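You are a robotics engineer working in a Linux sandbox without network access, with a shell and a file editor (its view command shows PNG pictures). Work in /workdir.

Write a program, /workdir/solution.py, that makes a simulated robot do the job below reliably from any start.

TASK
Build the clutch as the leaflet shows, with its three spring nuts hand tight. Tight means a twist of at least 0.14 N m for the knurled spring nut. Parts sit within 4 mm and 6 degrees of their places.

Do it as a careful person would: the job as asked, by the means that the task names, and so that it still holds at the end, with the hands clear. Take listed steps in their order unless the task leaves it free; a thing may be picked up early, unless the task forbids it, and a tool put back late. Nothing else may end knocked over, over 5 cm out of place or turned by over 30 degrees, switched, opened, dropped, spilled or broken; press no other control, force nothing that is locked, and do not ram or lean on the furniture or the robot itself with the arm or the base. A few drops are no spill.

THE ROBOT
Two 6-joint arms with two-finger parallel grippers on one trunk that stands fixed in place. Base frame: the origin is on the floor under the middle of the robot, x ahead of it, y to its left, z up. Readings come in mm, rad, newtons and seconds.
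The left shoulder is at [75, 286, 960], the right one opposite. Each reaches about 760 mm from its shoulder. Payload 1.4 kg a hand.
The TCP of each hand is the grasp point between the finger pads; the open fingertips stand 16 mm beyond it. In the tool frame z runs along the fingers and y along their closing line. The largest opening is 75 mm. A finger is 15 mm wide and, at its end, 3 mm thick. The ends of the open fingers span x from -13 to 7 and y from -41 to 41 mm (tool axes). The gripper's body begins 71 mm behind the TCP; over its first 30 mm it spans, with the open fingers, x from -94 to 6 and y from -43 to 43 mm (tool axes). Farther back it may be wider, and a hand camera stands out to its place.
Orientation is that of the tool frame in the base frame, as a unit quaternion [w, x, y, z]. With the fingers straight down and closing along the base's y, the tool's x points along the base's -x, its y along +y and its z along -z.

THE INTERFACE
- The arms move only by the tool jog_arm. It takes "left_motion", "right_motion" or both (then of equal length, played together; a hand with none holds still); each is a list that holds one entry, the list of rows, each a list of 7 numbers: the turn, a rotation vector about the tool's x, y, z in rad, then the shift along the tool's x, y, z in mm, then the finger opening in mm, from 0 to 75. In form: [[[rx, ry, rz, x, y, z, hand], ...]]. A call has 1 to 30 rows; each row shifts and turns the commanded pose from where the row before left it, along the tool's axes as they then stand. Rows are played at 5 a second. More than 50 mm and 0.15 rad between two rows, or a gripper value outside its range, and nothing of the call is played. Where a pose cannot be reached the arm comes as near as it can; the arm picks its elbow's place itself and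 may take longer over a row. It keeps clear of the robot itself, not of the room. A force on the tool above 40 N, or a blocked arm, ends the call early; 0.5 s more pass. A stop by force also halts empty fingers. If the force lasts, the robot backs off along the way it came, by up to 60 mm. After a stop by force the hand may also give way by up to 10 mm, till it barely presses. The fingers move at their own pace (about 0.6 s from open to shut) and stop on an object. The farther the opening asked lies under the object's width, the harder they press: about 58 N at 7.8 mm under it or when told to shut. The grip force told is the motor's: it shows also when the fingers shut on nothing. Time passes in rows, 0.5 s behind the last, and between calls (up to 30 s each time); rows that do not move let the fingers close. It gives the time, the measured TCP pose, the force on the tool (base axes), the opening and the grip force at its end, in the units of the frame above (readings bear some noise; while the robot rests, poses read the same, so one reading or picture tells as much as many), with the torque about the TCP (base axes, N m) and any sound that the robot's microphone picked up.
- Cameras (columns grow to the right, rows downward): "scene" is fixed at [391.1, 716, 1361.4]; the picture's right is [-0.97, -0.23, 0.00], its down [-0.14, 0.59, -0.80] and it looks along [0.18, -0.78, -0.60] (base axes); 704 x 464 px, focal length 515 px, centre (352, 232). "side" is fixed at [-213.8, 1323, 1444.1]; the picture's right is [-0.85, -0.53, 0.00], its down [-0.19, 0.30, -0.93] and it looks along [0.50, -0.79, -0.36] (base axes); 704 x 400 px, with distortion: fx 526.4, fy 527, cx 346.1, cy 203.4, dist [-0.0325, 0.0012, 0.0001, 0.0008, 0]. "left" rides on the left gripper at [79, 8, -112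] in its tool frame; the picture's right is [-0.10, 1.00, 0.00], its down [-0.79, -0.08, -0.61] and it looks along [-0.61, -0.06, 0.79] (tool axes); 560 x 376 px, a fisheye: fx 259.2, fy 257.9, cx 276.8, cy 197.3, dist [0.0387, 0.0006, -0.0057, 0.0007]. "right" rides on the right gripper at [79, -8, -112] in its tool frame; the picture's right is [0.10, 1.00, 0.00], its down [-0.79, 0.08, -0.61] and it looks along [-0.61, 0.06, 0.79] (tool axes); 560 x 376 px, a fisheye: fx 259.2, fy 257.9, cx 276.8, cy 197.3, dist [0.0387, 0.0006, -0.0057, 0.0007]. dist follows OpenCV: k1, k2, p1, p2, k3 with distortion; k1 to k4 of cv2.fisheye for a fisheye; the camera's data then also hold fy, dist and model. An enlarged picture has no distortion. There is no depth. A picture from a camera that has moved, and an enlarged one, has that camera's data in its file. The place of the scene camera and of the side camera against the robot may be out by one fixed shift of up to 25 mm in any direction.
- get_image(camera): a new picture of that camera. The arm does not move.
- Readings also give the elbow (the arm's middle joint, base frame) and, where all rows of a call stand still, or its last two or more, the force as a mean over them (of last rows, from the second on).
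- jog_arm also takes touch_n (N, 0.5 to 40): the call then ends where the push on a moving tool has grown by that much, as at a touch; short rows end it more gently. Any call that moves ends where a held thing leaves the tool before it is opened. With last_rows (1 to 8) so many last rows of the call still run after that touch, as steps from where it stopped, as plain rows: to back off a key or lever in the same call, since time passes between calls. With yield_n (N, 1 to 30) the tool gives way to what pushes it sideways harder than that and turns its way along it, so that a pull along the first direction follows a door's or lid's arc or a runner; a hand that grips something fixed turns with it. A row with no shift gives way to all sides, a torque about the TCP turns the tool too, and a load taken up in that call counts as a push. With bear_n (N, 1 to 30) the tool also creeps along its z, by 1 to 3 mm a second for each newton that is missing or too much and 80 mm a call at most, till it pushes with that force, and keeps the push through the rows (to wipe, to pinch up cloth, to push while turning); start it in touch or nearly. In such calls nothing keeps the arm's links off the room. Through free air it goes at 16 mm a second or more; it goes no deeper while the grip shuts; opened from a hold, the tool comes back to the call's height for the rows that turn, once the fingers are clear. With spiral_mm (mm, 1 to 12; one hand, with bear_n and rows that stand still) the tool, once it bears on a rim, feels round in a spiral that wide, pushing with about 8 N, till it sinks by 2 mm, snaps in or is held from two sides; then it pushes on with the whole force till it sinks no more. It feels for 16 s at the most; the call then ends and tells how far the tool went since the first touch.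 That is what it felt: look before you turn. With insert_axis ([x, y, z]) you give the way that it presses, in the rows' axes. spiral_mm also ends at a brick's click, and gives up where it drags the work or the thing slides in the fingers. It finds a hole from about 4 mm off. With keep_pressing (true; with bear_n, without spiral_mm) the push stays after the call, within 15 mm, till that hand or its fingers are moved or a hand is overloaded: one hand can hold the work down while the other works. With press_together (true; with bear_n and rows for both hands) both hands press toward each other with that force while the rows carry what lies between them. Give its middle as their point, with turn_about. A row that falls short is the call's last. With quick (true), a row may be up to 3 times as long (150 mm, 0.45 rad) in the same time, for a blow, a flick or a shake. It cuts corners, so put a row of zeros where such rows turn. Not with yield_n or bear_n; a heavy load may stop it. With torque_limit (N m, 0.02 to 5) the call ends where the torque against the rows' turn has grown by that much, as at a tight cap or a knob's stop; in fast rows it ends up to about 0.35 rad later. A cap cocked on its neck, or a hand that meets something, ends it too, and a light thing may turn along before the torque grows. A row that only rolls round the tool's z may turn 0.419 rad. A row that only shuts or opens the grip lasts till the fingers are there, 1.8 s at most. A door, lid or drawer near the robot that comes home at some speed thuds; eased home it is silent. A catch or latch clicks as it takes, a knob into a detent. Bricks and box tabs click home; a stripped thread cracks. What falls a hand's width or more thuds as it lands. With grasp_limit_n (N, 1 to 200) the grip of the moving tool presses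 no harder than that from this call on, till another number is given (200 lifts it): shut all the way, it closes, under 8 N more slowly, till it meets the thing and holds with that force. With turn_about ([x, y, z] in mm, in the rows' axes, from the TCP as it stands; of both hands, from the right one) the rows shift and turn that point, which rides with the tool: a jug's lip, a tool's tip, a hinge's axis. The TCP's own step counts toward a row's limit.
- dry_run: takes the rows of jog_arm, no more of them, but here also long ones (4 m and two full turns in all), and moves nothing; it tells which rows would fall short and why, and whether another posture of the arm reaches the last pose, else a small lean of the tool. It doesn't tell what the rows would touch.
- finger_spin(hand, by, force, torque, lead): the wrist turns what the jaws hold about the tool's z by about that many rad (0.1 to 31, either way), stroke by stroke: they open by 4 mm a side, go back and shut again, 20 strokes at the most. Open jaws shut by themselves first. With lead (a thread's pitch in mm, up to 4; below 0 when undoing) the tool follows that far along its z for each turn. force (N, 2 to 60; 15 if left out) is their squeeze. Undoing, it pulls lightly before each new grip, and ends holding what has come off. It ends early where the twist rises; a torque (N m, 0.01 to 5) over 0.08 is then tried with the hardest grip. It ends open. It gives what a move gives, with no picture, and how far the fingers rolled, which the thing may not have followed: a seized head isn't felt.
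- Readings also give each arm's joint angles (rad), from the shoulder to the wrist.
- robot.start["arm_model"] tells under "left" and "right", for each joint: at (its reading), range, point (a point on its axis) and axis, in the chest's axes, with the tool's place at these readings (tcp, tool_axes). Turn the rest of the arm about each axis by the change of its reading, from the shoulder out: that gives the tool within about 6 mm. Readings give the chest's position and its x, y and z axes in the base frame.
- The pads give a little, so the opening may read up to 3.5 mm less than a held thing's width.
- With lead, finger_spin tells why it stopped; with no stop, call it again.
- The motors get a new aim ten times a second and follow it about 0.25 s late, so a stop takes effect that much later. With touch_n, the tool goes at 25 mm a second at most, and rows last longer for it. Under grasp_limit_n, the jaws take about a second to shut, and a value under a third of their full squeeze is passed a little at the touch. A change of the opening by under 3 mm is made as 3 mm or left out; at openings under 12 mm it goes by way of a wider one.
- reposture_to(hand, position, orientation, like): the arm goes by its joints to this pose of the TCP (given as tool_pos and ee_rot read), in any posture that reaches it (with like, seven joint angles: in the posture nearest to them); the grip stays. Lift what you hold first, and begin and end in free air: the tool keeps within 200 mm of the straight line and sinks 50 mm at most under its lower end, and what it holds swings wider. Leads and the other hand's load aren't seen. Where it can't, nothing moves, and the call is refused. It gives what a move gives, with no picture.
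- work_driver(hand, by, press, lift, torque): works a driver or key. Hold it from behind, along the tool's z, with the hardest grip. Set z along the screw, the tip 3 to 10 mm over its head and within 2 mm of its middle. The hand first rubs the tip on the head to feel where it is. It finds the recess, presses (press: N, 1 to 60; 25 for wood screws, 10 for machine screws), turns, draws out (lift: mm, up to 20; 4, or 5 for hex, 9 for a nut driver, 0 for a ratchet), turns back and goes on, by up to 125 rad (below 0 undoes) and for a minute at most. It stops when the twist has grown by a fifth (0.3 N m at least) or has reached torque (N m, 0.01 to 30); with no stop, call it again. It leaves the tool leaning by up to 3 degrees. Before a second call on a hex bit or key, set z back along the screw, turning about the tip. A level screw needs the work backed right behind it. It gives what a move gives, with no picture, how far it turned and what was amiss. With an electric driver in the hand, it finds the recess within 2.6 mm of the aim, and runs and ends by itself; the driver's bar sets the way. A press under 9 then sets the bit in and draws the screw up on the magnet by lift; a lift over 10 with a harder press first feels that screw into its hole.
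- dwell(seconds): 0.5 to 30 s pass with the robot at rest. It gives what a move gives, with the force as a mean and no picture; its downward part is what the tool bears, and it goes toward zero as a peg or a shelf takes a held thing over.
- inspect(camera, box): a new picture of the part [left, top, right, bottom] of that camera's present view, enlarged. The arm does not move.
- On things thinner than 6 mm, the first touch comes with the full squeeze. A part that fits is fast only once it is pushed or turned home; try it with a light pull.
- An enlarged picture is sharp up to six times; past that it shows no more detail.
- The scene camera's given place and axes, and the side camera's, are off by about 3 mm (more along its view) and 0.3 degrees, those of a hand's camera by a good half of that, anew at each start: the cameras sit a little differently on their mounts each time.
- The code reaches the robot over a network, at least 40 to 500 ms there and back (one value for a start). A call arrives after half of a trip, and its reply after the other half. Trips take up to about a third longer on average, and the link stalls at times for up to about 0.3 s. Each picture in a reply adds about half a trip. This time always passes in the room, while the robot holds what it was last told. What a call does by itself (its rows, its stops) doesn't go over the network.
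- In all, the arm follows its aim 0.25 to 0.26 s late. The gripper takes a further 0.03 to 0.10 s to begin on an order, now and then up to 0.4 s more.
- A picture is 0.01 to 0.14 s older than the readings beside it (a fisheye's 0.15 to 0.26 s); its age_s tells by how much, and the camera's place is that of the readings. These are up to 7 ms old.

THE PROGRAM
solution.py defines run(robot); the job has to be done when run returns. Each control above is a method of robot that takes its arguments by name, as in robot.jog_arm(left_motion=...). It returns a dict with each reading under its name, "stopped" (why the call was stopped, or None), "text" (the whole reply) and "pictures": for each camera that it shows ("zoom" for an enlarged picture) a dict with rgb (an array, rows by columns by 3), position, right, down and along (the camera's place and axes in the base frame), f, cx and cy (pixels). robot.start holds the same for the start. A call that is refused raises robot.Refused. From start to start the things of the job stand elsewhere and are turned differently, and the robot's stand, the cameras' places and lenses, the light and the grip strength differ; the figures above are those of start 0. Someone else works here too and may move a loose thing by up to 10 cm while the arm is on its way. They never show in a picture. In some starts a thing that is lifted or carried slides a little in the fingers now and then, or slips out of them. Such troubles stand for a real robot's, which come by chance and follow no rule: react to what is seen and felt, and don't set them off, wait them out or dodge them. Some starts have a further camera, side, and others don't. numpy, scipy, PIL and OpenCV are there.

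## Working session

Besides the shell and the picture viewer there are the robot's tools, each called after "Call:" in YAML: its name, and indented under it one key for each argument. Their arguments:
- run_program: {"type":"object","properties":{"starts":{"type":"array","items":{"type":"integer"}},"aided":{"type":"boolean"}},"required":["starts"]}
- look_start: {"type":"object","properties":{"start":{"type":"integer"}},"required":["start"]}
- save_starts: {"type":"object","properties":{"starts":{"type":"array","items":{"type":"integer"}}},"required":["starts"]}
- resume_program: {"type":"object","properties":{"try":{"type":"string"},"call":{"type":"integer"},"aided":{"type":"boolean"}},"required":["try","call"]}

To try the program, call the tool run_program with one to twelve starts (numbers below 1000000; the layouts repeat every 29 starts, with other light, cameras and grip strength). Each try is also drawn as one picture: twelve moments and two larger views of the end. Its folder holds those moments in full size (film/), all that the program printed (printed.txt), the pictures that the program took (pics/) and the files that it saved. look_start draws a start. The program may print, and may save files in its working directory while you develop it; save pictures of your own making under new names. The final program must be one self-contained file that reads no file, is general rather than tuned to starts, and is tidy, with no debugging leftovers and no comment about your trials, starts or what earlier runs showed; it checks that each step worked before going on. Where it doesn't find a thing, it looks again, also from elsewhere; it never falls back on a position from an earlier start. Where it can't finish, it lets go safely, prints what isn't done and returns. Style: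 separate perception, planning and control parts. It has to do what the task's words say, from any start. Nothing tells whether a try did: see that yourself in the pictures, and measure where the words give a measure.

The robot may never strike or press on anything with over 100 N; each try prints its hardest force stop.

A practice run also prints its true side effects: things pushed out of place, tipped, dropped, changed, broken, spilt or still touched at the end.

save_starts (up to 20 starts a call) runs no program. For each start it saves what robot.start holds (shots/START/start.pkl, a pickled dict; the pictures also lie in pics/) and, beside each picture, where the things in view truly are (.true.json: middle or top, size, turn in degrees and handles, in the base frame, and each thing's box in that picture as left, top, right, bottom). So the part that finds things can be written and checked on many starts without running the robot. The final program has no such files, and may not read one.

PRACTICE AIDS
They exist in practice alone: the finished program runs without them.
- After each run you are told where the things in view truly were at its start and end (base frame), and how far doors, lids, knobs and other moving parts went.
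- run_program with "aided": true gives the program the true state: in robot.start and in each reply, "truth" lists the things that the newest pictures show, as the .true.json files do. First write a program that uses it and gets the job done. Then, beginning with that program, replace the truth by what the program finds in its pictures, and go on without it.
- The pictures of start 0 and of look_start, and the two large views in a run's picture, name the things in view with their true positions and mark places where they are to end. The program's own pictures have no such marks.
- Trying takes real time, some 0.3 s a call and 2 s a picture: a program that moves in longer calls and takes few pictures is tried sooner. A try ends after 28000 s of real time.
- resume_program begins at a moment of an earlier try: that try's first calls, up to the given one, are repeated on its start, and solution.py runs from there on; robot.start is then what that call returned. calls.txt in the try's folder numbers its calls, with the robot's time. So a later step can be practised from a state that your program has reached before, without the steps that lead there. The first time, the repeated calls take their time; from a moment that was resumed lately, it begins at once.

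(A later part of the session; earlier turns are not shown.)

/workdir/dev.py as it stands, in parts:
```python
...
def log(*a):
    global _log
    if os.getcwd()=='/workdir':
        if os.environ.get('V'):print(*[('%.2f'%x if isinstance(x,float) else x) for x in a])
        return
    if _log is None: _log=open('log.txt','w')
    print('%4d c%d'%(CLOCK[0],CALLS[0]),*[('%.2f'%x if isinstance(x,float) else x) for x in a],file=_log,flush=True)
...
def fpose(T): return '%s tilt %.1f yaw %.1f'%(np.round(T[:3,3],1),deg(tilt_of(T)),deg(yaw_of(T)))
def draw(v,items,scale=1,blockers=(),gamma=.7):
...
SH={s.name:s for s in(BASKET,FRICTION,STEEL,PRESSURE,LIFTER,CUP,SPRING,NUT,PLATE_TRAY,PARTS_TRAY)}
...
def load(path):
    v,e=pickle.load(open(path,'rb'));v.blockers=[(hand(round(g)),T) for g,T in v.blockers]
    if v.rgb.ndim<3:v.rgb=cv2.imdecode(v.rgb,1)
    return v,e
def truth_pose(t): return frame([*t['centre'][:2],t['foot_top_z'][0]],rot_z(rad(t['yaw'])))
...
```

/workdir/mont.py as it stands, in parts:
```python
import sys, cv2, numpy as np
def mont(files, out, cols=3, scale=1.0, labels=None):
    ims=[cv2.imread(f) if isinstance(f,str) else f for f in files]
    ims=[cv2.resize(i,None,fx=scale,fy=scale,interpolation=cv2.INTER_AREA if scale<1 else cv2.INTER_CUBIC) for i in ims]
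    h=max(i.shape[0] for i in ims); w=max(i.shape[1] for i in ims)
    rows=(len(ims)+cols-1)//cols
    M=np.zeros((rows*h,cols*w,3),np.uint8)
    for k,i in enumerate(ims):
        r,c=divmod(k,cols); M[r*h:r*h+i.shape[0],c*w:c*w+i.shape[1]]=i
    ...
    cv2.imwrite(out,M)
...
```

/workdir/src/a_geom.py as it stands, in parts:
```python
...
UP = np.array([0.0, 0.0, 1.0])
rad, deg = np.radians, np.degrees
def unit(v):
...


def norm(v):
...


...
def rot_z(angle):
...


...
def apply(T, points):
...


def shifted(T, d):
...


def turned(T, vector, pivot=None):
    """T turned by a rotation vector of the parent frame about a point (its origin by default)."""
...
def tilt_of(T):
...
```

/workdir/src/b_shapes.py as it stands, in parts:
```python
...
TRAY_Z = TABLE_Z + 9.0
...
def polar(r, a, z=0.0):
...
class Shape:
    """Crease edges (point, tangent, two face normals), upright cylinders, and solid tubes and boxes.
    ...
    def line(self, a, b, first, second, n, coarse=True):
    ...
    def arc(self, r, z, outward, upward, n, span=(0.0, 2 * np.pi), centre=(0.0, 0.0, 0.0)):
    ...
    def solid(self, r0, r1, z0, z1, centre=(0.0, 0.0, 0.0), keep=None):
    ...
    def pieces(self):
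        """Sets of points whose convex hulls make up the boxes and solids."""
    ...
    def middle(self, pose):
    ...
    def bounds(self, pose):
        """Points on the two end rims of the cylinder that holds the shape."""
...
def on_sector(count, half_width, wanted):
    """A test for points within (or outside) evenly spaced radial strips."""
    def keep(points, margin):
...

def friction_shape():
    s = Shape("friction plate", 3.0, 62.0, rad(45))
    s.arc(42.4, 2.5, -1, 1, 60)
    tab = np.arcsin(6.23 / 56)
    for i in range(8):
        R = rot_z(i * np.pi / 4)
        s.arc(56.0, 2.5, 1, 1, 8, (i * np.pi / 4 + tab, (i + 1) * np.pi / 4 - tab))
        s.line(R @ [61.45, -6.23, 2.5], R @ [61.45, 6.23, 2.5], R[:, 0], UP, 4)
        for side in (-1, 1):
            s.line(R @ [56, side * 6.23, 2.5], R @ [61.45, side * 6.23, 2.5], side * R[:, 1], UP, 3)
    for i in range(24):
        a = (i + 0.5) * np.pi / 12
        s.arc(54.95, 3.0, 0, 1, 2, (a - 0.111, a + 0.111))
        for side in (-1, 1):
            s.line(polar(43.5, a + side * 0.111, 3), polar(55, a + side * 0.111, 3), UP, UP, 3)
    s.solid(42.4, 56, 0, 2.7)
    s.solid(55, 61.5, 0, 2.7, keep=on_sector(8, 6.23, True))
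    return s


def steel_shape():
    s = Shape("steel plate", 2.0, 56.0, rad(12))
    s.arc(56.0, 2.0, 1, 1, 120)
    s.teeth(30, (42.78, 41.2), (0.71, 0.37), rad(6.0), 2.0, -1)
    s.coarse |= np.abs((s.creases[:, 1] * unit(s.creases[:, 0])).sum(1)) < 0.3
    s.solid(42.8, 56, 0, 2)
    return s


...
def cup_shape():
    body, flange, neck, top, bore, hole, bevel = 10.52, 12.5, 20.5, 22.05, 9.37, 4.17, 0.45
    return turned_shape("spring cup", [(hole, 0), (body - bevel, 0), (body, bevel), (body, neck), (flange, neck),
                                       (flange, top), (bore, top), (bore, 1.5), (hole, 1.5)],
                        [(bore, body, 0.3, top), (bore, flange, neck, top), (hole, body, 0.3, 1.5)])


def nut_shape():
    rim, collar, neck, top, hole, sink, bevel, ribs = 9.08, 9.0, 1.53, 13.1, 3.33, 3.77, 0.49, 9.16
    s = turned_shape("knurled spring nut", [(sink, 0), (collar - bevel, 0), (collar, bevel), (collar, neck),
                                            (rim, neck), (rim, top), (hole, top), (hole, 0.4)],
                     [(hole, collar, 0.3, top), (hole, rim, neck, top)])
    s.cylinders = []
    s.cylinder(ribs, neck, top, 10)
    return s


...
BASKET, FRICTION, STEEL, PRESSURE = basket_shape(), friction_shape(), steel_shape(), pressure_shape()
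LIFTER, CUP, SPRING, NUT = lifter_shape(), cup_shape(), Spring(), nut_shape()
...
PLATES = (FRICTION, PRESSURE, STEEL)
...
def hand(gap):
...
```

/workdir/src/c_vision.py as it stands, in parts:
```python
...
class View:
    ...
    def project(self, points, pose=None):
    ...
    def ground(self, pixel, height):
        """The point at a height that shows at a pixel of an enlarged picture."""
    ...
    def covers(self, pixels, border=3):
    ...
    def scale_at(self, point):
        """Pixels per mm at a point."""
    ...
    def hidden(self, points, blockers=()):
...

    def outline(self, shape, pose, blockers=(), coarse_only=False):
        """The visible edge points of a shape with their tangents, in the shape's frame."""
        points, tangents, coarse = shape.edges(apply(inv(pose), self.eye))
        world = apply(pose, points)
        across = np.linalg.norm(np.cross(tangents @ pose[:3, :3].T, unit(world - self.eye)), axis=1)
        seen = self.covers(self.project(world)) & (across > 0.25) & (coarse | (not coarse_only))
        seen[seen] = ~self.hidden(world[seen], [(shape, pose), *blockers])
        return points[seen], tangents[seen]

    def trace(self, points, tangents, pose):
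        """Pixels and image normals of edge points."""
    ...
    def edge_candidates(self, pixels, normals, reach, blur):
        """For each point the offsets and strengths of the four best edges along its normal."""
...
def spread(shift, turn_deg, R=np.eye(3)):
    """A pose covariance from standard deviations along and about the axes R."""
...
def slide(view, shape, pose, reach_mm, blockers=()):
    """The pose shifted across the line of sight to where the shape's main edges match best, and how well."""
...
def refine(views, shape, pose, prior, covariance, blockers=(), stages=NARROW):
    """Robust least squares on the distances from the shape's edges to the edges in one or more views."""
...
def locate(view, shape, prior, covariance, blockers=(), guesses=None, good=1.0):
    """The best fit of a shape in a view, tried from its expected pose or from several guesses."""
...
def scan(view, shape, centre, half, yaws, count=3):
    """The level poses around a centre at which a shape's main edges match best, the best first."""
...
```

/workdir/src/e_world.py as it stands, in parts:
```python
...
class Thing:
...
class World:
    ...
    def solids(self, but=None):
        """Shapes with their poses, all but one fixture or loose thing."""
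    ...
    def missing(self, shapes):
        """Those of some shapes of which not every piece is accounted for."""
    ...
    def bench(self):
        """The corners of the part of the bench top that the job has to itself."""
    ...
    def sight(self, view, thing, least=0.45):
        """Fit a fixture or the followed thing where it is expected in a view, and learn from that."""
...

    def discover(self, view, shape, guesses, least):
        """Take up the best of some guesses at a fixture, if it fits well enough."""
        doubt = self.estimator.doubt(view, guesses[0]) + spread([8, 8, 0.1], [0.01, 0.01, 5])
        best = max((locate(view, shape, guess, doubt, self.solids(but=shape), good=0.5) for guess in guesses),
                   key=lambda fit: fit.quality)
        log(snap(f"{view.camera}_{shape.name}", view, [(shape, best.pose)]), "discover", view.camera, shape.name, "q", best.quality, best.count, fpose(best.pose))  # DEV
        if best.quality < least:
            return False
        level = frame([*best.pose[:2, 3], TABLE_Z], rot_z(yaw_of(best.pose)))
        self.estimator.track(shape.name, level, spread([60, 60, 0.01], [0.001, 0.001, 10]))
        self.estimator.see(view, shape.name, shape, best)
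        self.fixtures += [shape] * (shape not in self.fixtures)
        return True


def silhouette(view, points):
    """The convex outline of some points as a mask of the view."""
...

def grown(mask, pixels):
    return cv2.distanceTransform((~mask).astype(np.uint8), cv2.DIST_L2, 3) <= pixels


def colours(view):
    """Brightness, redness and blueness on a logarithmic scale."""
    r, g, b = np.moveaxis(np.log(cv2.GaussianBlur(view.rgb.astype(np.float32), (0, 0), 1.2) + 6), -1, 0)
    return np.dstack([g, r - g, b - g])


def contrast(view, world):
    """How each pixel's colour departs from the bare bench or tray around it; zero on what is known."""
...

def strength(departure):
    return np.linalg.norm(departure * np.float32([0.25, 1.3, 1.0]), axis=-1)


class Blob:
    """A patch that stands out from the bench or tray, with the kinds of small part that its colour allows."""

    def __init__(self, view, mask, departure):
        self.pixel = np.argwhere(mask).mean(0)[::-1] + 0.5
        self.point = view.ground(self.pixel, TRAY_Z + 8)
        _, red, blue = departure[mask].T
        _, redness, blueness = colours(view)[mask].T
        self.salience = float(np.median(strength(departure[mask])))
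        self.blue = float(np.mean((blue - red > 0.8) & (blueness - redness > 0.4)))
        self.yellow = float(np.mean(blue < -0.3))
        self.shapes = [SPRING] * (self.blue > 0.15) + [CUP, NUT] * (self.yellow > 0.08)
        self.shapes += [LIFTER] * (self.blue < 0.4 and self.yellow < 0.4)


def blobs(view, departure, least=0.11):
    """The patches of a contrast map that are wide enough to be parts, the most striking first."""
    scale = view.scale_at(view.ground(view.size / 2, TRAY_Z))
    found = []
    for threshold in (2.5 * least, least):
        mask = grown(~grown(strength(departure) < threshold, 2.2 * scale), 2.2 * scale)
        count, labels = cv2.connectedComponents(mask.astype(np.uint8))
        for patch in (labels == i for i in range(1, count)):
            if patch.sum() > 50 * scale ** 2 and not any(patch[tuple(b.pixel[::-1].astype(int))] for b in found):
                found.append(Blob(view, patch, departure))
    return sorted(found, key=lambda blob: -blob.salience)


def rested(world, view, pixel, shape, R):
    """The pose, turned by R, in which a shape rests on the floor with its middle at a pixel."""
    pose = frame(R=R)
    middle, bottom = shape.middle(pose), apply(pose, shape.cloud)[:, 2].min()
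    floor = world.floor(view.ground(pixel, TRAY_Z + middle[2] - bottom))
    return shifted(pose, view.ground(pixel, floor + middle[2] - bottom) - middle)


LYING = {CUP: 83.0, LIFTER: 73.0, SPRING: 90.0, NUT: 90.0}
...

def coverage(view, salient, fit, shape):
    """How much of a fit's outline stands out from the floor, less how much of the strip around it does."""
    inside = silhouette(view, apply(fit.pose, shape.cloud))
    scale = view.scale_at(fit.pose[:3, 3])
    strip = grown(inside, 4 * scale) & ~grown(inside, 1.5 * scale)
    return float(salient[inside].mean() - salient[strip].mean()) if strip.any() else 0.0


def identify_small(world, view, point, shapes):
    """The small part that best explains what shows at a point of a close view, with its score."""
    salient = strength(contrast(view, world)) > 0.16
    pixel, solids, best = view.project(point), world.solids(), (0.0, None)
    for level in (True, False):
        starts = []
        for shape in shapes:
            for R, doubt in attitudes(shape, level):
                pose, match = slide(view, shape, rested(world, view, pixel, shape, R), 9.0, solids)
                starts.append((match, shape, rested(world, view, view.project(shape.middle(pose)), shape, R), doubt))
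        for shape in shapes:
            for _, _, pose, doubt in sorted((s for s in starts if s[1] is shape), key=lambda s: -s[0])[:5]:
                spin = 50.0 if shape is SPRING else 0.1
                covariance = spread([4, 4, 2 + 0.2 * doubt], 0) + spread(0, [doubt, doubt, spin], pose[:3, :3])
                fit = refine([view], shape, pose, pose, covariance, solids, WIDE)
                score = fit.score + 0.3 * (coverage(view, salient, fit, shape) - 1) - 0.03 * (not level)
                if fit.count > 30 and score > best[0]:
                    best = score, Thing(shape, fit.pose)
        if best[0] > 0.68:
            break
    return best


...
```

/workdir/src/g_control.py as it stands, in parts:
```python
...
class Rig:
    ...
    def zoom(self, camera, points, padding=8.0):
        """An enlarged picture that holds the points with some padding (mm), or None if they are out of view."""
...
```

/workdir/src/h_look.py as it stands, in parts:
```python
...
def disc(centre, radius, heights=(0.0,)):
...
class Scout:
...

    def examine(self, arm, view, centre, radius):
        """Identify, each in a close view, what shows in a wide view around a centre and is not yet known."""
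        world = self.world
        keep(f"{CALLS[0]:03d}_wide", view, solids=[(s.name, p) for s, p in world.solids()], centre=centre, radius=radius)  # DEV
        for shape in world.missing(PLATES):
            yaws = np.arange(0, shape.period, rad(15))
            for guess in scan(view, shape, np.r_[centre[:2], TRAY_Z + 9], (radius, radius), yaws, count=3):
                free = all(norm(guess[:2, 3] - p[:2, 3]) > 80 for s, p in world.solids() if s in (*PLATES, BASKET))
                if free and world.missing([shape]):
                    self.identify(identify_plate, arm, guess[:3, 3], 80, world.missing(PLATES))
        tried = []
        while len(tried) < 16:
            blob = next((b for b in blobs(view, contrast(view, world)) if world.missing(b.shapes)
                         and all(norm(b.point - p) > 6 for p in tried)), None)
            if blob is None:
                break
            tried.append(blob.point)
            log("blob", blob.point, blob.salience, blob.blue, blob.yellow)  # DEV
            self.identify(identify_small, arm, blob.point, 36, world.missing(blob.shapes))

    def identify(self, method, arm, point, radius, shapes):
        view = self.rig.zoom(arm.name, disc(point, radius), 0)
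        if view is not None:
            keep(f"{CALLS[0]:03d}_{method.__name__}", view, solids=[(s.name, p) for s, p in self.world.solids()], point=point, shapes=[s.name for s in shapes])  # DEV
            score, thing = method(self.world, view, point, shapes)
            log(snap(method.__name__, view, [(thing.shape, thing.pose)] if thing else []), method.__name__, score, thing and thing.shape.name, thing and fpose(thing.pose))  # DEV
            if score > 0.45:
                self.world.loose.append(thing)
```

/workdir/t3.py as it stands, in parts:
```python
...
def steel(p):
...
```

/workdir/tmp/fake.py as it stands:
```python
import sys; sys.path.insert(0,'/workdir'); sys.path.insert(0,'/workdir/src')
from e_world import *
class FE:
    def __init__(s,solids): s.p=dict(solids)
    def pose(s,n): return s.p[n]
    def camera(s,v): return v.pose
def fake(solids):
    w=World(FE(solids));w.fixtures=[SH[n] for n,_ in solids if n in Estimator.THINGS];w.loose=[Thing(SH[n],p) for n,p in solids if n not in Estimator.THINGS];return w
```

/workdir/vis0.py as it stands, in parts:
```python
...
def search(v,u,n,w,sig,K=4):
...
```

```bash
cd /workdir && cat > tmp/chk.py <<'E'
import sys,re,glob,numpy as np
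for f in sorted(glob.glob(f'/workdir/runs/{sys.argv[1]}_*/log.txt')):
    print(f.split('/')[3])
    for l in open(f):
        l=l.strip()
        if 'CHECK' in l:
            m=re.search(r'\] (\d+) \[(.*?)\] (\d+)',l)
            if not m or np.abs(np.array(m.group(2).split(),float)).max()>5 or abs(int(m.group(1))-int(m.group(3)))>5: print('  ',l[l.index('CHECK')+6:])
        elif 'missing' in l or 'cpu' in l or '!!' in l or 'UNSEEN' in l or re.search(r'sur \d\d',l): print('  ',l[:150])
E
python3 tmp/chk.py 021
```

```text
021_start0
   50 c36 missing ['clutch spring']
   friction plate [504.0, 128.0, 760.0] 0 [-2.2  4.   6.9] 0
   friction plate [651.0, 281.0, 760.0] 0 [-3.5 -0.2  6.8] 0
   friction plate [670.0, -240.0, 760.0] 0 [-5.6 -5.   6.5] 0
   clutch lifter [564.0, -283.0, 759.0] 0 [-79.6 -96.2  -2.7] 1
   clutch spring [451.0, -310.0, 765.0] 0 [  2.5 165.2 -19.2] 92
   clutch spring [486.0, -374.0, 765.0] 0 [-32.5 229.2 -19.2] 92
   knurled spring nut [441.0, -275.0, 749.0] 90 [-2.7 -4.2  8.6] 89
   knurled spring nut [583.0, -415.0, 755.0] 0 [-4.8 -1.4  9.6] 3
   50 c36 cpu 21.24
021_start1
   51 c43 missing ['steel plate', 'clutch spring']
   friction plate [452.0, 199.0, 760.0] 0 [6.4 8.4 7.5] 0
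   steel plate [456.0, 349.0, 759.0] 0 [5.3 6.3 2.1] 0
   friction plate [606.0, 345.0, 760.0] 0 [2.8 6.  7.9] 0
   steel plate [602.0, 195.0, 759.0] 0 [-140.7  160.3    2.1] 0
   friction plate [620.0, -190.0, 760.0] 0 [-4.1 -6.6  6.5] 0
   clutch lifter [486.0, -275.0, 759.0] 0 [-89.3 -19.5  -9.5] 1
   clutch spring [402.0, -290.0, 765.0] 0 [ 108.2 -111.2   -0.4] 0
   clutch spring [511.0, -396.0, 765.0] 0 [-0.8 -5.2 -0.4] 0
   knurled spring nut [405.0, -159.0, 755.0] 0 [ 0.5 -9.2 11.2] 5
   51 c43 cpu 24.66
021_start11
   51 c37 missing ['spring cup', 'knurled spring nut', 'clutch spring', 'pressure plate']
   friction plate [516.0, 196.0, 760.0] 0 [-6.1  2.5  7.5] 0
   friction plate [663.0, 349.0, 760.0] 0 [-8.1 -1.   6.8] 0
   steel plate [666.0, 199.0, 759.0] 0 [-5.3  0.   0.6] 0
   friction plate [670.0, -190.0, 760.0] 0 [-7.3  0.4  6.8] 0
   pressure plate [672.0, -358.0, 770.0] 0 None None
   clutch spring [480.0, -133.0, 765.0] 0 [-4.5  2.6  3. ] 12
   spring cup [532.0, -218.0, 760.0] 0 [24.2 53.8 -0.2] 1
   clutch spring [504.0, -258.0, 765.0] 0 [-3.4 -0.4  4.5] 11
   clutch spring [560.0, -385.0, 765.0] 0 [-59.4 126.6   4.5] 11
   knurled spring nut [439.0, -373.0, 750.0] 31 [35.4 48.6 15.8] 1
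   knurled spring nut [478.0, -328.0, 755.0] 0 [-3.6  3.6 10.8] 1
   51 c37 cpu 20.21
021_start16
   59 c37 missing ['knurled spring nut', 'clutch spring']
   friction plate [470.0, 190.0, 760.0] 0 [0.4 3.4 7.6] 0
   friction plate [620.0, 340.0, 760.0] 0 [-2.4  0.5  7.5] 0
   friction plate [620.0, -190.0, 760.0] 0 [-5.4 -1.8  6.9] 0
   clutch lifter [528.0, -382.0, 759.0] 0 [-114.1  196.3   -3.8] 1
   clutch spring [414.0, -187.0, 765.0] 0 [ 98.6 -15.8  -0.5] 1
   knurled spring nut [498.0, -111.0, 751.0] 33 [-2.7 -2.7  6.3] 33
   knurled spring nut [407.0, -232.0, 755.0] 0 [ 58.5 -68.1   5. ] 1
   59 c37 cpu 20.47
021_start18
   64 c50 missing ['knurled spring nut', 'clutch spring', 'friction plate']
   friction plate [399.0, 148.0, 760.0] 0 [161.4 140.9   6.6] 0
   friction plate [561.0, 285.0, 760.0] 0 [-0.6  3.9  6.6] 0
   friction plate [570.0, -240.0, 760.0] 0 [-6.  -1.4  6.6] 0
   clutch lifter [363.0, -369.0, 759.0] 0 [52.1 34.9  4.1] 19
   clutch spring [420.0, -275.0, 765.0] 0 [ 27.1 100.1  -0. ] 0
   clutch spring [420.0, -335.0, 765.0] 0 [ 27.1 160.1  -0. ] 0
   knurled spring nut [340.0, -284.0, 751.0] 33 [-1.2  0.2  7.9] 33
   knurled spring nut [366.0, -422.0, 755.0] 0 [-2.6  3.2 10.8] 1
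   64 c50 cpu 30.39
021_start20
   50 c37 missing ['spring cup', 'knurled spring nut', 'clutch spring']
   friction plate [470.0, 240.0, 760.0] 0 [-5.6  3.8  7.3] 0
   friction plate [620.0, 390.0, 760.0] 0 [-7.7  0.1  7.6] 0
   steel plate [620.0, 240.0, 759.0] 0 [-5.6  1.3  0.8] 0
   friction plate [620.0, -140.0, 760.0] 0 [-1.3 -6.9  6.6] 1
   clutch lifter [443.0, -303.0, 759.0] 0 [25.4 49.3  2.4] 0
   spring cup [444.0, -43.0, 751.0] 83 [  46.2 -154.4   10.7] 0
   spring cup [489.0, -192.0, 760.0] 0 [ 1.2 -5.4  1.7] 0
   clutch spring [516.0, -306.0, 765.0] 0 [ 1.5 -5.6  4.8] 11
   spring cup [510.0, -235.0, 760.0] 0 [ 1.1 -5.1  0.9] 1
   clutch spring [468.0, -249.0, 765.0] 0 [ 49.5 -62.6   4.8] 11
   knurled spring nut [503.0, -59.0, 749.0] 21 [ -71.6 -181.     7.9] 2
   knurled spring nut [430.0, -175.0, 755.0] 0 [  1.4 -65.    1.9] 2
   50 c37 cpu 20.71
021_start5
   52 c40 missing ['knurled spring nut', 'pressure plate']
   friction plate [470.0, 190.0, 760.0] 0 [0.8 4.  7.2] 0
   friction plate [620.0, 340.0, 760.0] 0 [-1.5  0.5  7.3] 0
   friction plate [620.0, -190.0, 760.0] 0 [-7.6 -0.1  7.1] 0
   pressure plate [599.0, -369.0, 766.0] 5 None None
   knurled spring nut [423.0, -129.0, 755.0] 0 [ -17.9 -185.4    4. ] 1
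   knurled spring nut [490.0, -221.0, 755.0] 0 [-84.9 -93.4   4. ] 1
   52 c40 cpu 22.88
021_start6
   53 c36 missing ['knurled spring nut', 'pressure plate', 'clutch spring']
   friction plate [463.0, 227.0, 760.0] 0 [-1.9  3.4  6.9] 0
   friction plate [610.0, 379.0, 760.0] 0 [-4.4  1.3  7.1] 0
   friction plate [620.0, -140.0, 760.0] 0 [-6.3  2.6  6.9] 0
   clutch lifter [410.0, -326.0, 759.0] 0 [ 41.4 190.1  -3.8] 12
   pressure plate [654.0, -346.0, 763.0] 11 None None
   clutch spring [453.0, -142.0, 765.0] 0 [ -50.2 -135.8   -0.1] 0
   knurled spring nut [430.0, -81.0, 755.0] 0 None None
   knurled spring nut [548.0, -321.0, 755.0] 0 None None
   53 c36 cpu 19.99
```

```bash
cd /workdir && grep -E "identify" runs/021_start6/log.txt | cut -c10-110 | tail -14; python3 mont.py tmp/m.png 5 0.5 $(ls runs/021_start6/dbg/*.jpg | tail -15)
```

```text
#6 identify_plate 0.82 friction plate [598.8 377.6 765.6] tilt 0.3 yaw 1.0
#7 identify_plate 0.86 friction plate [454.3 227.7 765.4] tilt 0.1 yaw 1.0
#8 identify_plate 0.76 steel plate [452.4 375.6 759.9] tilt 0.2 yaw 7.0
#9 identify_plate 0.74 steel plate [605.1 228.6 758.4] tilt 0.1 yaw 7.0
#14 identify_plate 0.81 friction plate [ 607.  -140.1  765.4] tilt 0.3 yaw 0.7
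#15 identify_plate 0.27 pressure plate [ 447.3 -234.6  753.4] tilt 9.2 yaw 93.1
#16 identify_plate 0.27 pressure plate [398.9 -95.  745.3] tilt 9.5 yaw 64.2
#17 identify_small 0.67 clutch spring [ 495.4 -307.3  748.4] tilt 1.9 yaw 165.2
#18 identify_small 0.67 clutch lifter [ 443.9 -136.6  745.2] tilt 11.6 yaw -60.0
#19 identify_small 0.58 clutch spring [ 396.2 -280.5  748.9] tilt 0.4 yaw 131.3
#20 identify_small 0.49 spring cup [511.7 -54.  748.1] tilt 82.9 yaw 85.1
#21 identify_small 0.75 spring cup [ 509.6 -271.4  747. ] tilt 0.7 yaw 0.0
#22 identify_small 0.70 spring cup [ 500.  -342.5  748.7] tilt 1.0 yaw 0.0
```

View /workdir/tmp/m.png

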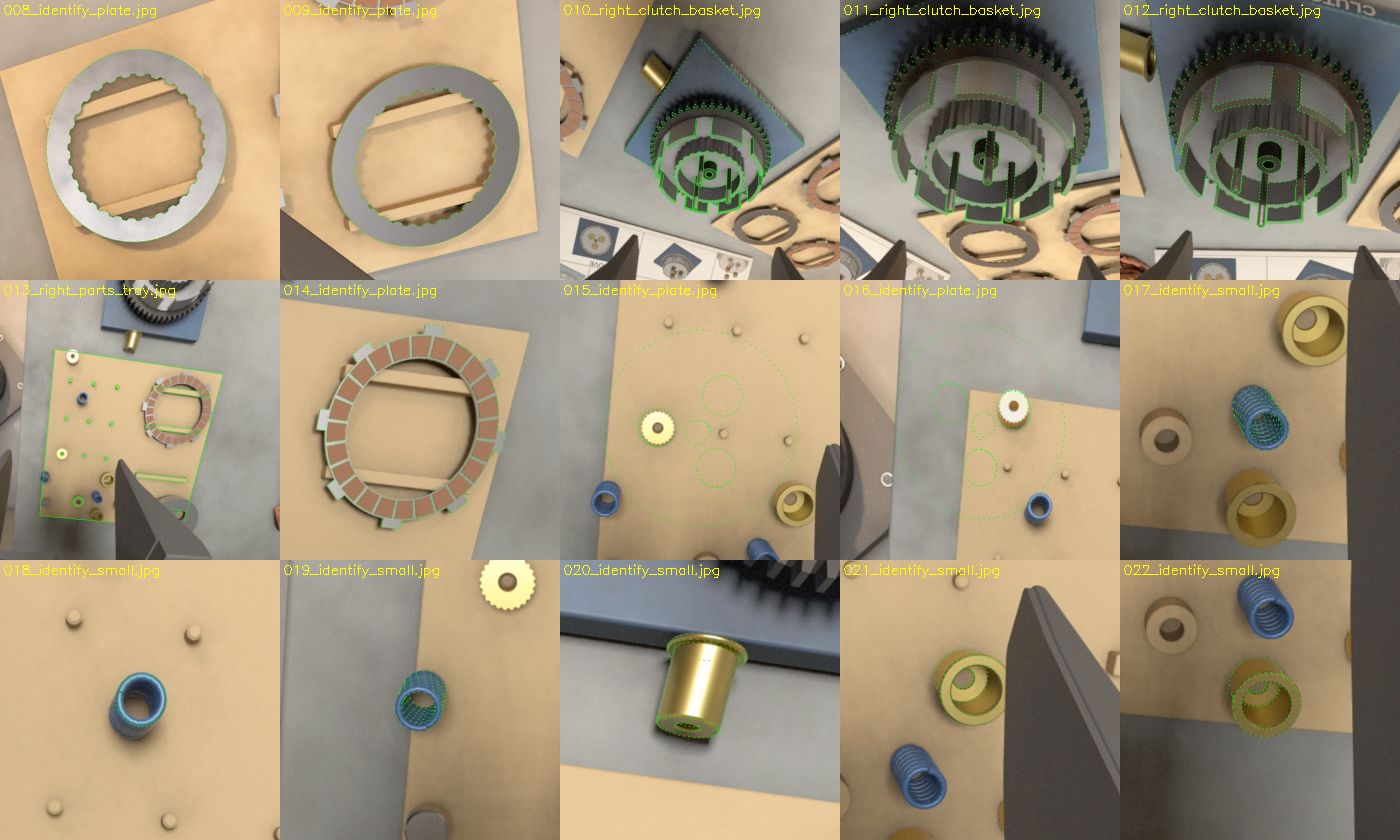

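```bash
cd /workdir
python3 - <<'E'
p='src/b_shapes.py';s=open(p).read()
a=s.index("def friction_shape");b=s.index("def steel_shape")
s=s[:a]+'''def friction_shape():
    inner, outer, tip, half = 43.1, 56.95, 62.5, 6.34
    s = Shape("friction plate", 3.0, 63.0, rad(45))
    s.arc(inner, 2.5, -1, 1, 60)
    tab = np.arcsin(half / outer)
    for i in range(8):
        R = rot_z(i * np.pi / 4)
        s.arc(outer, 2.5, 1, 1, 8, (i * np.pi / 4 + tab, (i + 1) * np.pi / 4 - tab))
        s.line(R @ [tip, -half, 2.5], R @ [tip, half, 2.5], R[:, 0], UP, 4)
        for side in (-1, 1):
            s.line(R @ [outer, side * half, 2.5], R @ [tip, side * half, 2.5], side * R[:, 1], UP, 3)
    for i in range(24):
        a = (i + 0.5) * np.pi / 12
        s.arc(55.9, 3.0, 0, 1, 2, (a - 0.111, a + 0.111))
        for side in (-1, 1):
            s.line(polar(44.2, a + side * 0.111, 3), polar(55.9, a + side * 0.111, 3), UP, UP, 3)
    s.solid(inner, outer, 0, 2.7)
    s.solid(outer - 1, tip, 0, 2.7, keep=on_sector(8, half, True))
    return s


'''+s[b:]
open(p,'w').write(s)
E
cat > tmp/cal.py <<'E'
from fake import *
import glob,collections
res=collections.defaultdict(list);zs=collections.defaultdict(list)
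for d in sorted(glob.glob('runs/021_*')):
    truth,dd=pickle.load(open(d+'/truth.pkl','rb'))
    for f in sorted(glob.glob(d+'/views/*identify*')):
        v,e=load(f);w=fake(e['solids'])
        for t in truth[1:]:
            S=SH[t['name']];T=shifted(truth_pose(t),dd)
            if t['tilt'] or not v.covers(v.project(S.bounds(T)),25).all() or v.hidden(S.bounds(T)).any() or v.scale_at(T[:3,3])<(4.5 if S.radius<30 else 2):continue
            if S.radius>30:T[:3,:3]=rot_z(rad(t['yaw']))
            C=spread([5,5,.05],[.05,.05,60 if S is SPRING else 1])
            T1=slide(v,S,T,12)[0];T1=shifted(T1,v.ground(v.project(S.middle(T1)),S.middle(T)[2])-S.middle(T1))
            fit=locate(v,S,T1,C,guesses=[turned(T1,UP*a) for a in((0,1.57,3.14,4.7) if S is SPRING else (0,))])
            if fit.quality<.45:continue
            f2=refine([v],S,fit.pose,fit.pose,spread(30,[.05,.05,1]),(),NARROW[1:])
            zs[S.name].append(((f2.pose[2,3]-T[2,3])/(v.eye[2]-T[2,3])*100,fit.quality))
            if S in(SPRING,FRICTION,STEEL):continue
            P,Tn=v.outline(S,fit.pose);u,n=v.trace(P,Tn,fit.pose);o,st=v.edge_candidates(u,n,5,1.2)
            out=((v.project(apply(fit.pose,P+np.c_[unit(P[:,:2]),0*P[:,0]]))-u)*n).sum(1)
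            for p,tn,oo,ss,k in zip(P,Tn,o,st,out):
                if abs(k)>3 and(S is not PRESSURE or norm(p[:2])>50):res[S.name,round(norm(p[:2]),2),'side' if tn[2]>.9 else round(p[2],2)].append((oo[0]/k,ss[0]))
for k,x in zs.items():print(k,len(x),'scale%',np.percentile(np.array(x)[:,0],[10,50,90]),'q',np.percentile(np.array(x)[:,1],[10,50,90]))
for k,x in sorted(res.items(),key=str):
    x=np.array(x);g=x[:,1]>.4
    if g.sum()>10:print(k,len(x),'found %.2f'%g.mean(),np.percentile(x[g,0],[25,50,75]))
E
python3 tmp/cal.py
```

```text
friction plate 12 scale% [0.18 0.43 0.61] q [0.79 0.81 0.83]
steel plate 13 scale% [0.14 0.33 0.53] q [0.81 0.84 0.85]
pressure plate 2 scale% [0.07 0.2  0.33] q [0.78 0.79 0.79]
clutch spring 24 scale% [-1.13 -0.53  0.27] q [0.58 0.67 0.74]
knurled spring nut 5 scale% [2.67 2.94 3.63] q [0.54 0.59 0.63]
spring cup 12 scale% [-0.27 -0.11  0.31] q [0.75 0.79 0.81]
clutch lifter 3 scale% [-0.04 -0.03  0.06] q [0.71 0.77 0.77]
('clutch lifter', 7.2, np.float64(20.6)) 108 found 0.95 [-0.01  0.03  0.62]
('clutch lifter', 8.0, 'side') 60 found 0.95 [-0.25 -0.07  0.01]
('clutch lifter', 8.0, np.float64(13.3)) 44 found 0.93 [0.03 0.51 0.67]
('clutch lifter', 8.0, np.float64(19.8)) 108 found 0.95 [-0.68 -0.06  0.05]
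('knurled spring nut', 3.33, np.float64(0.4)) 27 found 0.67 [0.23 0.37 0.42]
('knurled spring nut', 3.33, np.float64(13.1)) 90 found 0.98 [-0.22 -0.08  0.05]
('knurled spring nut', 9.0, np.float64(0.49)) 69 found 0.97 [-0.09  0.14  0.72]
('knurled spring nut', 9.0, np.float64(1.53)) 69 found 0.84 [0.15 0.24 0.4 ]
('knurled spring nut', 9.08, np.float64(1.53)) 69 found 0.91 [0.03 0.19 0.59]
('knurled spring nut', 9.08, np.float64(13.1)) 180 found 0.61 [0.11 0.42 0.65]
('knurled spring nut', 9.16, 'side') 80 found 0.91 [0.22 0.35 0.59]
('pressure plate', 56.1, np.float64(0.0)) 21 found 1.00 [-0.05  0.08  1.3 ]
('pressure plate', 56.1, np.float64(13.85)) 128 found 0.97 [0.16 0.24 0.29]
('spring cup', 10.52, np.float64(0.45)) 136 found 0.99 [-0.18 -0.05  0.02]
('spring cup', 12.5, 'side') 24 found 1.00 [0.03 0.06 0.5 ]
('spring cup', 12.5, np.float64(20.5)) 136 found 1.00 [-0.28 -0.2  -0.11]
('spring cup', 12.5, np.float64(22.05)) 432 found 1.00 [0.04 0.08 0.13]
('spring cup', 4.17, np.float64(0.0)) 80 found 0.99 [-0.07  0.31  0.44]
('spring cup', 4.17, np.float64(1.5)) 204 found 0.99 [-0.05  0.02  0.1 ]
('spring cup', 9.37, np.float64(1.5)) 206 found 0.98 [-0.59 -0.53 -0.49]
('spring cup', 9.37, np.float64(22.05)) 432 found 1.00 [-0.11 -0.05  0.  ]
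```

```bash
cd /workdir && python3 - <<'E'
p='src/b_shapes.py';s=open(p).read()
s=s.replace("rim, collar, neck, top, hole, sink, bevel, ribs = 9.08, 9.0, 1.53, 13.1, 3.33, 3.77, 0.49, 9.16","rim, collar, neck, top, hole, sink, bevel, ribs = 9.4, 9.05, 1.53, 13.1, 3.28, 3.77, 0.49, 9.45")
s=s.replace("(flange, top), (bore, top), (bore, 1.5), (hole, 1.5)],","(flange, top), (bore, top), (bore - 0.5, 1.5), (hole, 1.5)],")
open(p,'w').write(s)
E
cat > tmp/t.py <<'E'
from fake import *
import glob,collections
R=collections.defaultdict(list)
for d in sorted(glob.glob('runs/021_*')):
    truth,dd=pickle.load(open(d+'/truth.pkl','rb'))
    v,e=load(sorted(glob.glob(d+'/views/*wide*'))[-1]);w=fake(e['solids'])
    w.loose+=[Thing(SH[t['name']],shifted(truth_pose(t),dd)) for t in truth if SH[t['name']] in PLATES and t['centre'][1]<truth[0]['centre'][1]]
    B=blobs(v,contrast(v,w));used=set()
    for t in truth[1:]:
        if SH[t['name']] in PLATES:continue
        c=np.array(t['centre'])+dd;u=v.project(c);b=min(B,key=lambda b:norm(b.pixel-u));k=norm(b.pixel-u)/v.scale_at(c)
        if k>9:print(d[5:],'no blob',t['name'],t['centre'],'%.0f'%k,'hidden' if v.hidden(c[None]+10*UP)[0] else '',v.covers(u));continue
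        used.add(b);R[t['name']].append((b.salience,b.blue,b.yellow,k))
    R['other']+=[(b.salience,b.blue,b.yellow,0) for b in B if b not in used]
for k,x in R.items():print(k,len(x));print(np.percentile(x,[0,10,50,90,100],axis=0).T)
E
python3 tmp/t.py
```

```text
021_start0 no blob spring cup [534.0, -380.0, 760.0] 11  True
021_start11 no blob clutch spring [560.0, -385.0, 765.0] 52 hidden True
021_start11 no blob knurled spring nut [439.0, -373.0, 750.0] 54 hidden True
021_start16 no blob clutch lifter [528.0, -382.0, 759.0] 79 hidden True
021_start20 no blob spring cup [444.0, -43.0, 751.0] 131 hidden True
021_start20 no blob knurled spring nut [503.0, -59.0, 749.0] 129 hidden True
021_start5 no blob spring cup [509.0, -343.0, 760.0] 12 hidden True
021_start6 no blob knurled spring nut [548.0, -321.0, 755.0] 45 hidden True
clutch lifter 7
[[0.3  0.31 0.37 0.42 0.46]
 [0.   0.   0.   0.   0.  ]
 [0.   0.   0.   0.   0.  ]
 [2.55 2.7  4.17 5.81 6.32]]
spring cup 21
[[0.2  0.22 0.48 0.57 0.62]
 [0.   0.   0.   0.   0.  ]
 [0.   0.09 0.88 0.93 0.94]
 [0.34 1.68 5.29 8.18 8.35]]
clutch spring 23
[[0.52 0.58 0.65 0.88 0.93]
 [0.   0.08 0.33 0.63 0.66]
 [0.   0.   0.   0.   0.  ]
 [0.45 0.94 3.39 5.72 6.59]]
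knurled spring nut 13
[[0.17 0.21 0.45 1.   1.07]
 [0.   0.   0.   0.   0.  ]
 [0.   0.   0.69 0.96 0.96]
 [0.62 1.22 3.88 4.51 6.1 ]]
other 28
[[0.14 0.18 0.37 0.57 0.85]
 [0.   0.   0.   0.   0.  ]
 [0.   0.   0.   0.94 0.98]
 [0.   0.   0.   0.   0.  ]]
```

```bash
cd /workdir && cat > tmp/t.py <<'E'
from fake import *
import glob,collections,e_world
R=collections.defaultdict(list)
old=Blob.__init__
def init(s,v,m,d):
    old(s,v,m,d);c=colours(v);s.a=np.percentile((c[m][:,2]-c[m][:,1]),80);s.d=np.percentile(d[m][:,2]-d[m][:,1],80);s.y=np.percentile(d[m][:,2],20);s.ay=np.percentile(c[m][:,2],20)
Blob.__init__=init
for d in sorted(glob.glob('runs/021_*')):
    truth,dd=pickle.load(open(d+'/truth.pkl','rb'))
    v,e=load(sorted(glob.glob(d+'/views/*wide*'))[-1]);w=fake(e['solids'])
    w.loose+=[Thing(SH[t['name']],shifted(truth_pose(t),dd)) for t in truth if SH[t['name']] in PLATES and t['centre'][1]<truth[0]['centre'][1]]
    B=blobs(v,contrast(v,w));used=set()
    T=w.estimator.pose('parts tray');c=colours(v);bd=silhouette(v,apply(T,PARTS_TRAY.pieces[0]));g=np.median(c[silhouette(v,w.bench())&~bd],0);tr=np.median(c[bd],0);print(d[5:],g,tr-g)
    for t in truth[1:]:
        if SH[t['name']] in PLATES:continue
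        c=np.array(t['centre'])+dd;u=v.project(c);b=min(B,key=lambda b:norm(b.pixel-u));k=norm(b.pixel-u)/v.scale_at(c)
        if k>9:continue
        used.add(b);R[t['name']].append((b.a,b.a-(g[2]-g[1]),b.d,b.y,b.ay-g[2]))
for k,x in R.items():print(k,len(x));print(np.percentile(x,[0,10,50,90,100],axis=0).T)
E
python3 tmp/t.py
```

```text
021_start0 [ 4.88  0.03 -0.06] [ 0.11  0.17 -0.28]
021_start1 [ 4.92 -0.1  -0.  ] [ 0.05  0.18 -0.29]
021_start11 [ 4.91 -0.06 -0.03] [-0.11  0.17 -0.29]
021_start16 [ 4.97  0.   -0.07] [ 0.12  0.17 -0.29]
021_start18 [ 5.09  0.05 -0.07] [ 0.15  0.16 -0.28]
021_start20 [ 4.83  0.01 -0.04] [ 0.07  0.17 -0.29]
021_start5 [ 4.94 -0.01 -0.02] [ 0.14  0.15 -0.27]
021_start6 [ 4.91  0.03 -0.07] [ 0.18  0.17 -0.28]
clutch lifter 7
[[-0.19 -0.15 -0.08  0.01  0.1 ]
 [-0.12 -0.1  -0.    0.01  0.01]
 [ 0.39  0.39  0.48  0.5   0.52]
 [ 0.23  0.24  0.28  0.28  0.28]
 [-0.09 -0.07 -0.03 -0.02 -0.01]]
spring cup 21
[[-0.99 -0.93 -0.82 -0.14 -0.05]
 [-0.93 -0.87 -0.8  -0.17  0.02]
 [-0.45 -0.42 -0.33  0.29  0.48]
 [-0.96 -0.71 -0.63 -0.11  0.27]
 [-1.04 -1.02 -0.86 -0.41 -0.02]]
clutch spring 23
[[ 0.22  0.32  0.65  0.77  0.91]
 [ 0.31  0.44  0.69  0.81  0.83]
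 [ 0.78  0.82  1.02  1.24  1.32]
 [ 0.26  0.27  0.35  0.43  0.44]
 [-0.01  0.05  0.12  0.27  0.31]]
knurled spring nut 13
[[-1.24 -1.09 -0.54 -0.05 -0.02]
 [-1.12 -1.1  -0.64 -0.01  0.05]
 [-0.82 -0.77 -0.11  0.45  0.51]
 [-1.3  -1.23 -0.49  0.24  0.29]
 [-1.33 -1.27 -0.83 -0.03 -0.01]]
```

```bash
cd /workdir && python3 - <<'E'
p='src/e_world.py';s=open(p).read()
a=s.index("def colours(view)");b=s.index("def rested(")
s=s[:a]+'''def strength(departure):
    return np.linalg.norm(departure * np.float32([0.25, 1.3, 1.0]), axis=-1)


class Contrast:
    """Where an enlarged view departs from the bare bench and trays, leaving out what is known to stand there.

    Colours are brightness, redness and blueness on a logarithmic scale, with the bench's grey as zero."""

    WOOD = np.float32([0.0, 0.17, -0.285])

    def __init__(self, view, world):
        self.view, self.scale = view, view.scale_at(view.ground(view.size / 2, TRAY_Z))
        r, g, b = np.moveaxis(np.log(cv2.GaussianBlur(view.rgb.astype(np.float32), (0, 0), 1.2) + 6), -1, 0)
        colour = self.colour = np.dstack([g, r - g, b - g])
        known, boards = np.zeros((2, *g.shape), bool)
        for shape, pose in view.blockers:
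            known |= np.any([silhouette(view, apply(pose, piece)) for piece in shape.corners[:6]], 0)
        for shape, pose in world.solids():
            pieces = [silhouette(view, apply(pose, piece)) for piece in shape.pieces]
            if isinstance(shape, Tray):
                boards |= pieces.pop(0)
            known |= np.any(pieces, 0)
        known, bench = self.grown(known, 2.0), silhouette(view, world.bench())
        self.strength, most = np.full(g.shape, np.inf), 0
        for ground, hue in ((boards, self.WOOD), (bench & ~boards, 0.0)):
            bare = ~self.grown(~ground, 2.0) & ~known
            if bare.sum() > 500:
                typical = np.median(colour[bare], 0)
                if bare.sum() > most:
                    self.colour, most = colour - typical + hue, bare.sum()
                near = self.grown(ground, 3.0) & bench & ~known
                self.strength[near] = np.minimum(self.strength, strength(self.levelled(colour - typical, bare)))[near]
        self.strength[np.isinf(self.strength)] = 0.0

    def grown(self, mask, mm):
        return cv2.distanceTransform((~mask).astype(np.uint8), cv2.DIST_L2, 3) <= mm * self.scale

    def levelled(self, departure, bare):
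        """Colours less the slow changes of light and shade on the bare ground."""
        for width, limit in ((30.0, 0.25), (10.0, 0.12)):
            weight = (bare & (np.linalg.norm(departure[..., 1:], axis=2) < limit)).astype(np.float32)[..., None]
            small = cv2.resize(np.dstack([departure * weight, weight]), None, None, 0.2, 0.2, cv2.INTER_AREA)
            total = cv2.GaussianBlur(small, (0, 0), 0.2 * width * self.scale)
            departure = departure - cv2.resize(total[..., :3] / (total[..., 3:] + 0.01), tuple(self.view.size))
        return departure

    def kinds(self, mask):
        """The small parts that the colours in a mask allow; brass in a highlight is as pale as steel."""
        _, red, blue = self.colour[mask].T
        bluish, brassy = float(np.mean(blue - red > 0.18)), float(np.mean(blue < -0.55))
        return [SPRING] * (bluish > 0.15) + [CUP, NUT] * (bluish < 0.15 or brassy > 0.15) + [LIFTER] * (
            bluish < 0.15 and brassy < 0.15)

    def patches(self, least=0.11):
        """The spots and possible kinds of the patches that are wide enough to be parts, the most striking first."""
        found = []
        for threshold in (2.5 * least, least):
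            count, labels = cv2.connectedComponents(self.grown(~self.grown(self.strength < threshold, 2.2), 2.2).view(np.uint8))
            for patch in (labels == i for i in range(1, count)):
                if patch.sum() > 50 * self.scale ** 2 and not any((patch & other).any() for other in found):
                    found.append(patch)
        found.sort(key=lambda patch: -np.median(self.strength[patch]))
        return [(self.view.ground(np.argwhere(patch).mean(0)[::-1] + 0.5, TRAY_Z + 8), self.kinds(patch))
                for patch in found]

    def support(self, shape, pose):
        """How well the colours bear out a small part: its outline stands out, and the strip around it does not."""
        inside = silhouette(self.view, apply(pose, shape.cloud))
        strip = self.grown(inside, 4.0) & ~self.grown(inside, 1.5)
        if not inside.any() or not strip.any() or shape not in self.kinds(inside):
            return -1.0
        return float(np.mean(self.strength[inside] > 0.14) - np.mean(self.strength[strip] > 0.2))


'''+s[b:]
a=s.index("def grown(mask");b=s.index("def strength(")
s=s[:a]+s[b:]
a=s.index("def coverage(");b=s.index("def identify_small")
s=s[:a]+s[b:]
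s=s.replace("salient = strength(contrast(view, world)) > 0.16","contrast = Contrast(view, world)")
s=s.replace("coverage(view, salient, fit, shape)","contrast.support(shape, fit.pose)")
s=s.replace("R), 9.0, solids)","R), 12.0, solids)").replace("[4, 4, 2 + 0.2 * doubt]","[4, 4, 1.2 + 0.15 * doubt]")
open(p,'w').write(s)

p='src/h_look.py';s=open(p).read()
a=s.index("    def examine(");b=s.index("    def identify(")
s=s[:a]+'''    def examine(self, arm, centre, radius):
        """Bring the map up to date around a centre; what is new in a wide view is identified in a close one."""
        world, view = self.world, self.rig.zoom(arm.name, disc(centre, radius + 20), 0)
        if view is None:
            return
        for tray in set(world.fixtures) - {BASKET}:
            if norm((self.rig.estimator.pose(tray.name)[:3, 3] - centre)[:2]) < radius + 120:
                world.sight(view, tray)
        keep(f"{CALLS[0]:03d}_wide", view, solids=[(s.name, p) for s, p in world.solids()], centre=centre, radius=radius)  # DEV
        world.recheck(view)
        for shape in world.missing(PLATES):
            guesses = scan(view, shape, np.r_[centre[:2], TRAY_Z + 9], (radius, radius), np.arange(0, shape.period, rad(15)), 6)
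            failures = 0
            for point in (guess[:3, 3] for guess in guesses):
                free = all(norm(point[:2] - pose[:2, 3]) > 80 for s, pose in world.solids() if s in (*PLATES, BASKET))
                if free and failures < 1 and world.missing([shape]) and view.shows(disc(point, 56), 0.7):
                    failures += not self.identify(identify_plate, arm, point, 80, world.missing(PLATES))
        tried = []
        while len(tried) < 16:
            patches = [(point, world.missing(kinds)) for point, kinds in Contrast(view, world).patches()
                       if world.missing(kinds) and view.shows(disc(point, 15)) and all(norm(point - p) > 6 for p in tried)]
            if not patches:
                break
            point, kinds = patches[0]
            tried.append(point)
            self.identify(identify_small, arm, point, 36, kinds)

'''+s[b:]
s=s.replace('''                self.world.loose.append(thing)
''','''                self.world.loose.append(thing)
                return True
        return False
''')
open(p,'w').write(s)

p='src/c_vision.py';s=open(p).read()
s=s.replace('''    def outline(self''','''    def shows(self, points, share=1.0):
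        """Whether that share of some points is in the picture and not behind a hand."""
        return np.mean(self.covers(self.project(points)) & ~self.hidden(points)) >= share

    def outline(self''')
open(p,'w').write(s)

p='src/e_world.py';s=open(p).read()
s=s.replace('''    def discover(''','''    def recheck(self, view):
        """Fit the loose things that a view shows anew, and forget those that are no longer there."""
        for thing in list(self.loose):
            if thing is not self.followed and view.shows(thing.shape.bounds(thing.pose), 0.9):
                fit = locate(view, thing.shape, thing.pose, spread([3, 3, 1.5], 2.0), self.solids(but=thing), good=0.6)
                if fit.quality > 0.45:
                    thing.pose = fit.pose
                elif fit.count > 40:
                    log("gone", thing.shape.name, fpose(thing.pose), fit.quality)  # DEV
                    self.loose.remove(thing)

    def discover(''')
open(p,'w').write(s)
E
cat > tmp/ident.py <<'E'
from fake import *
import glob,collections
from mont import mont
ims=[];labs=[];sc=collections.defaultdict(list)
for d in sorted(glob.glob(f'runs/{sys.argv[1]}_*')):
    truth,dd=pickle.load(open(d+'/truth.pkl','rb'))
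    for f in sorted(glob.glob(d+'/views/*identify_small*')):
        v,e=load(f);w=fake(e['solids']);w.loose=[x for x in w.loose if x.shape in PLATES];p=e['point']
        t=min(truth,key=lambda t:norm(v.project(np.array(t['centre'])+dd)-v.project(p)));k=norm(v.project(np.array(t['centre'])+dd)-v.project(p))/v.scale_at(p)
        s,th=identify_small(w,v,p,[SPRING,CUP,NUT,LIFTER])
        name=t['name'] if k<14 else '?'
        ok=th and th.shape.name==name and abs(deg(tilt_of(th.pose))-t['tilt'])<5
        sc[name,bool(ok)].append(s)
        if not ok or t['tilt'] or s<.5:
            ims.append(draw(v,[(th.shape,th.pose)] if th else [])[110:450,110:450]);labs.append('%s %s T%d > %s T%.0f %.2f'%(d[14:],name[-6:],t['tilt'],th and th.shape.name[-6:],deg(tilt_of(th.pose)) if th else 0,s))
for k,x in sorted(sc.items()):print(k,np.sort(x))
mont(ims[:30],'tmp/m.png',5,.85,labs)
E
time python3 tmp/ident.py 021
```

```text
('?', False) [0.   0.   0.08 0.13 0.13 0.13 0.15 0.15 0.16 0.25 0.27 0.29 0.3  0.33 0.35 0.38 0.41 0.42 0.43 0.45 0.48 0.56 0.62 0.66 0.68 0.68 0.69]
('clutch lifter', True) [0.66 0.73]
('clutch spring', False) [0.52 0.54 0.6  0.6  0.62 0.63 0.66 0.69]
('clutch spring', True) [0.58 0.58 0.6  0.64 0.65 0.66 0.69 0.69 0.72 0.72 0.73 0.74 0.75]
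('knurled spring nut', True) [0.53 0.64 0.64 0.65 0.69 0.7  0.71 0.73]
('spring cup', True) [0.51 0.53 0.61 0.64 0.64 0.67 0.71 0.71 0.72 0.73 0.75 0.76 0.78 0.78 0.79 0.79 0.8  0.81 0.81 0.82 0.82 0.83]
real	1m20.063s
user	1m19.221s
sys	0m0.276s
```

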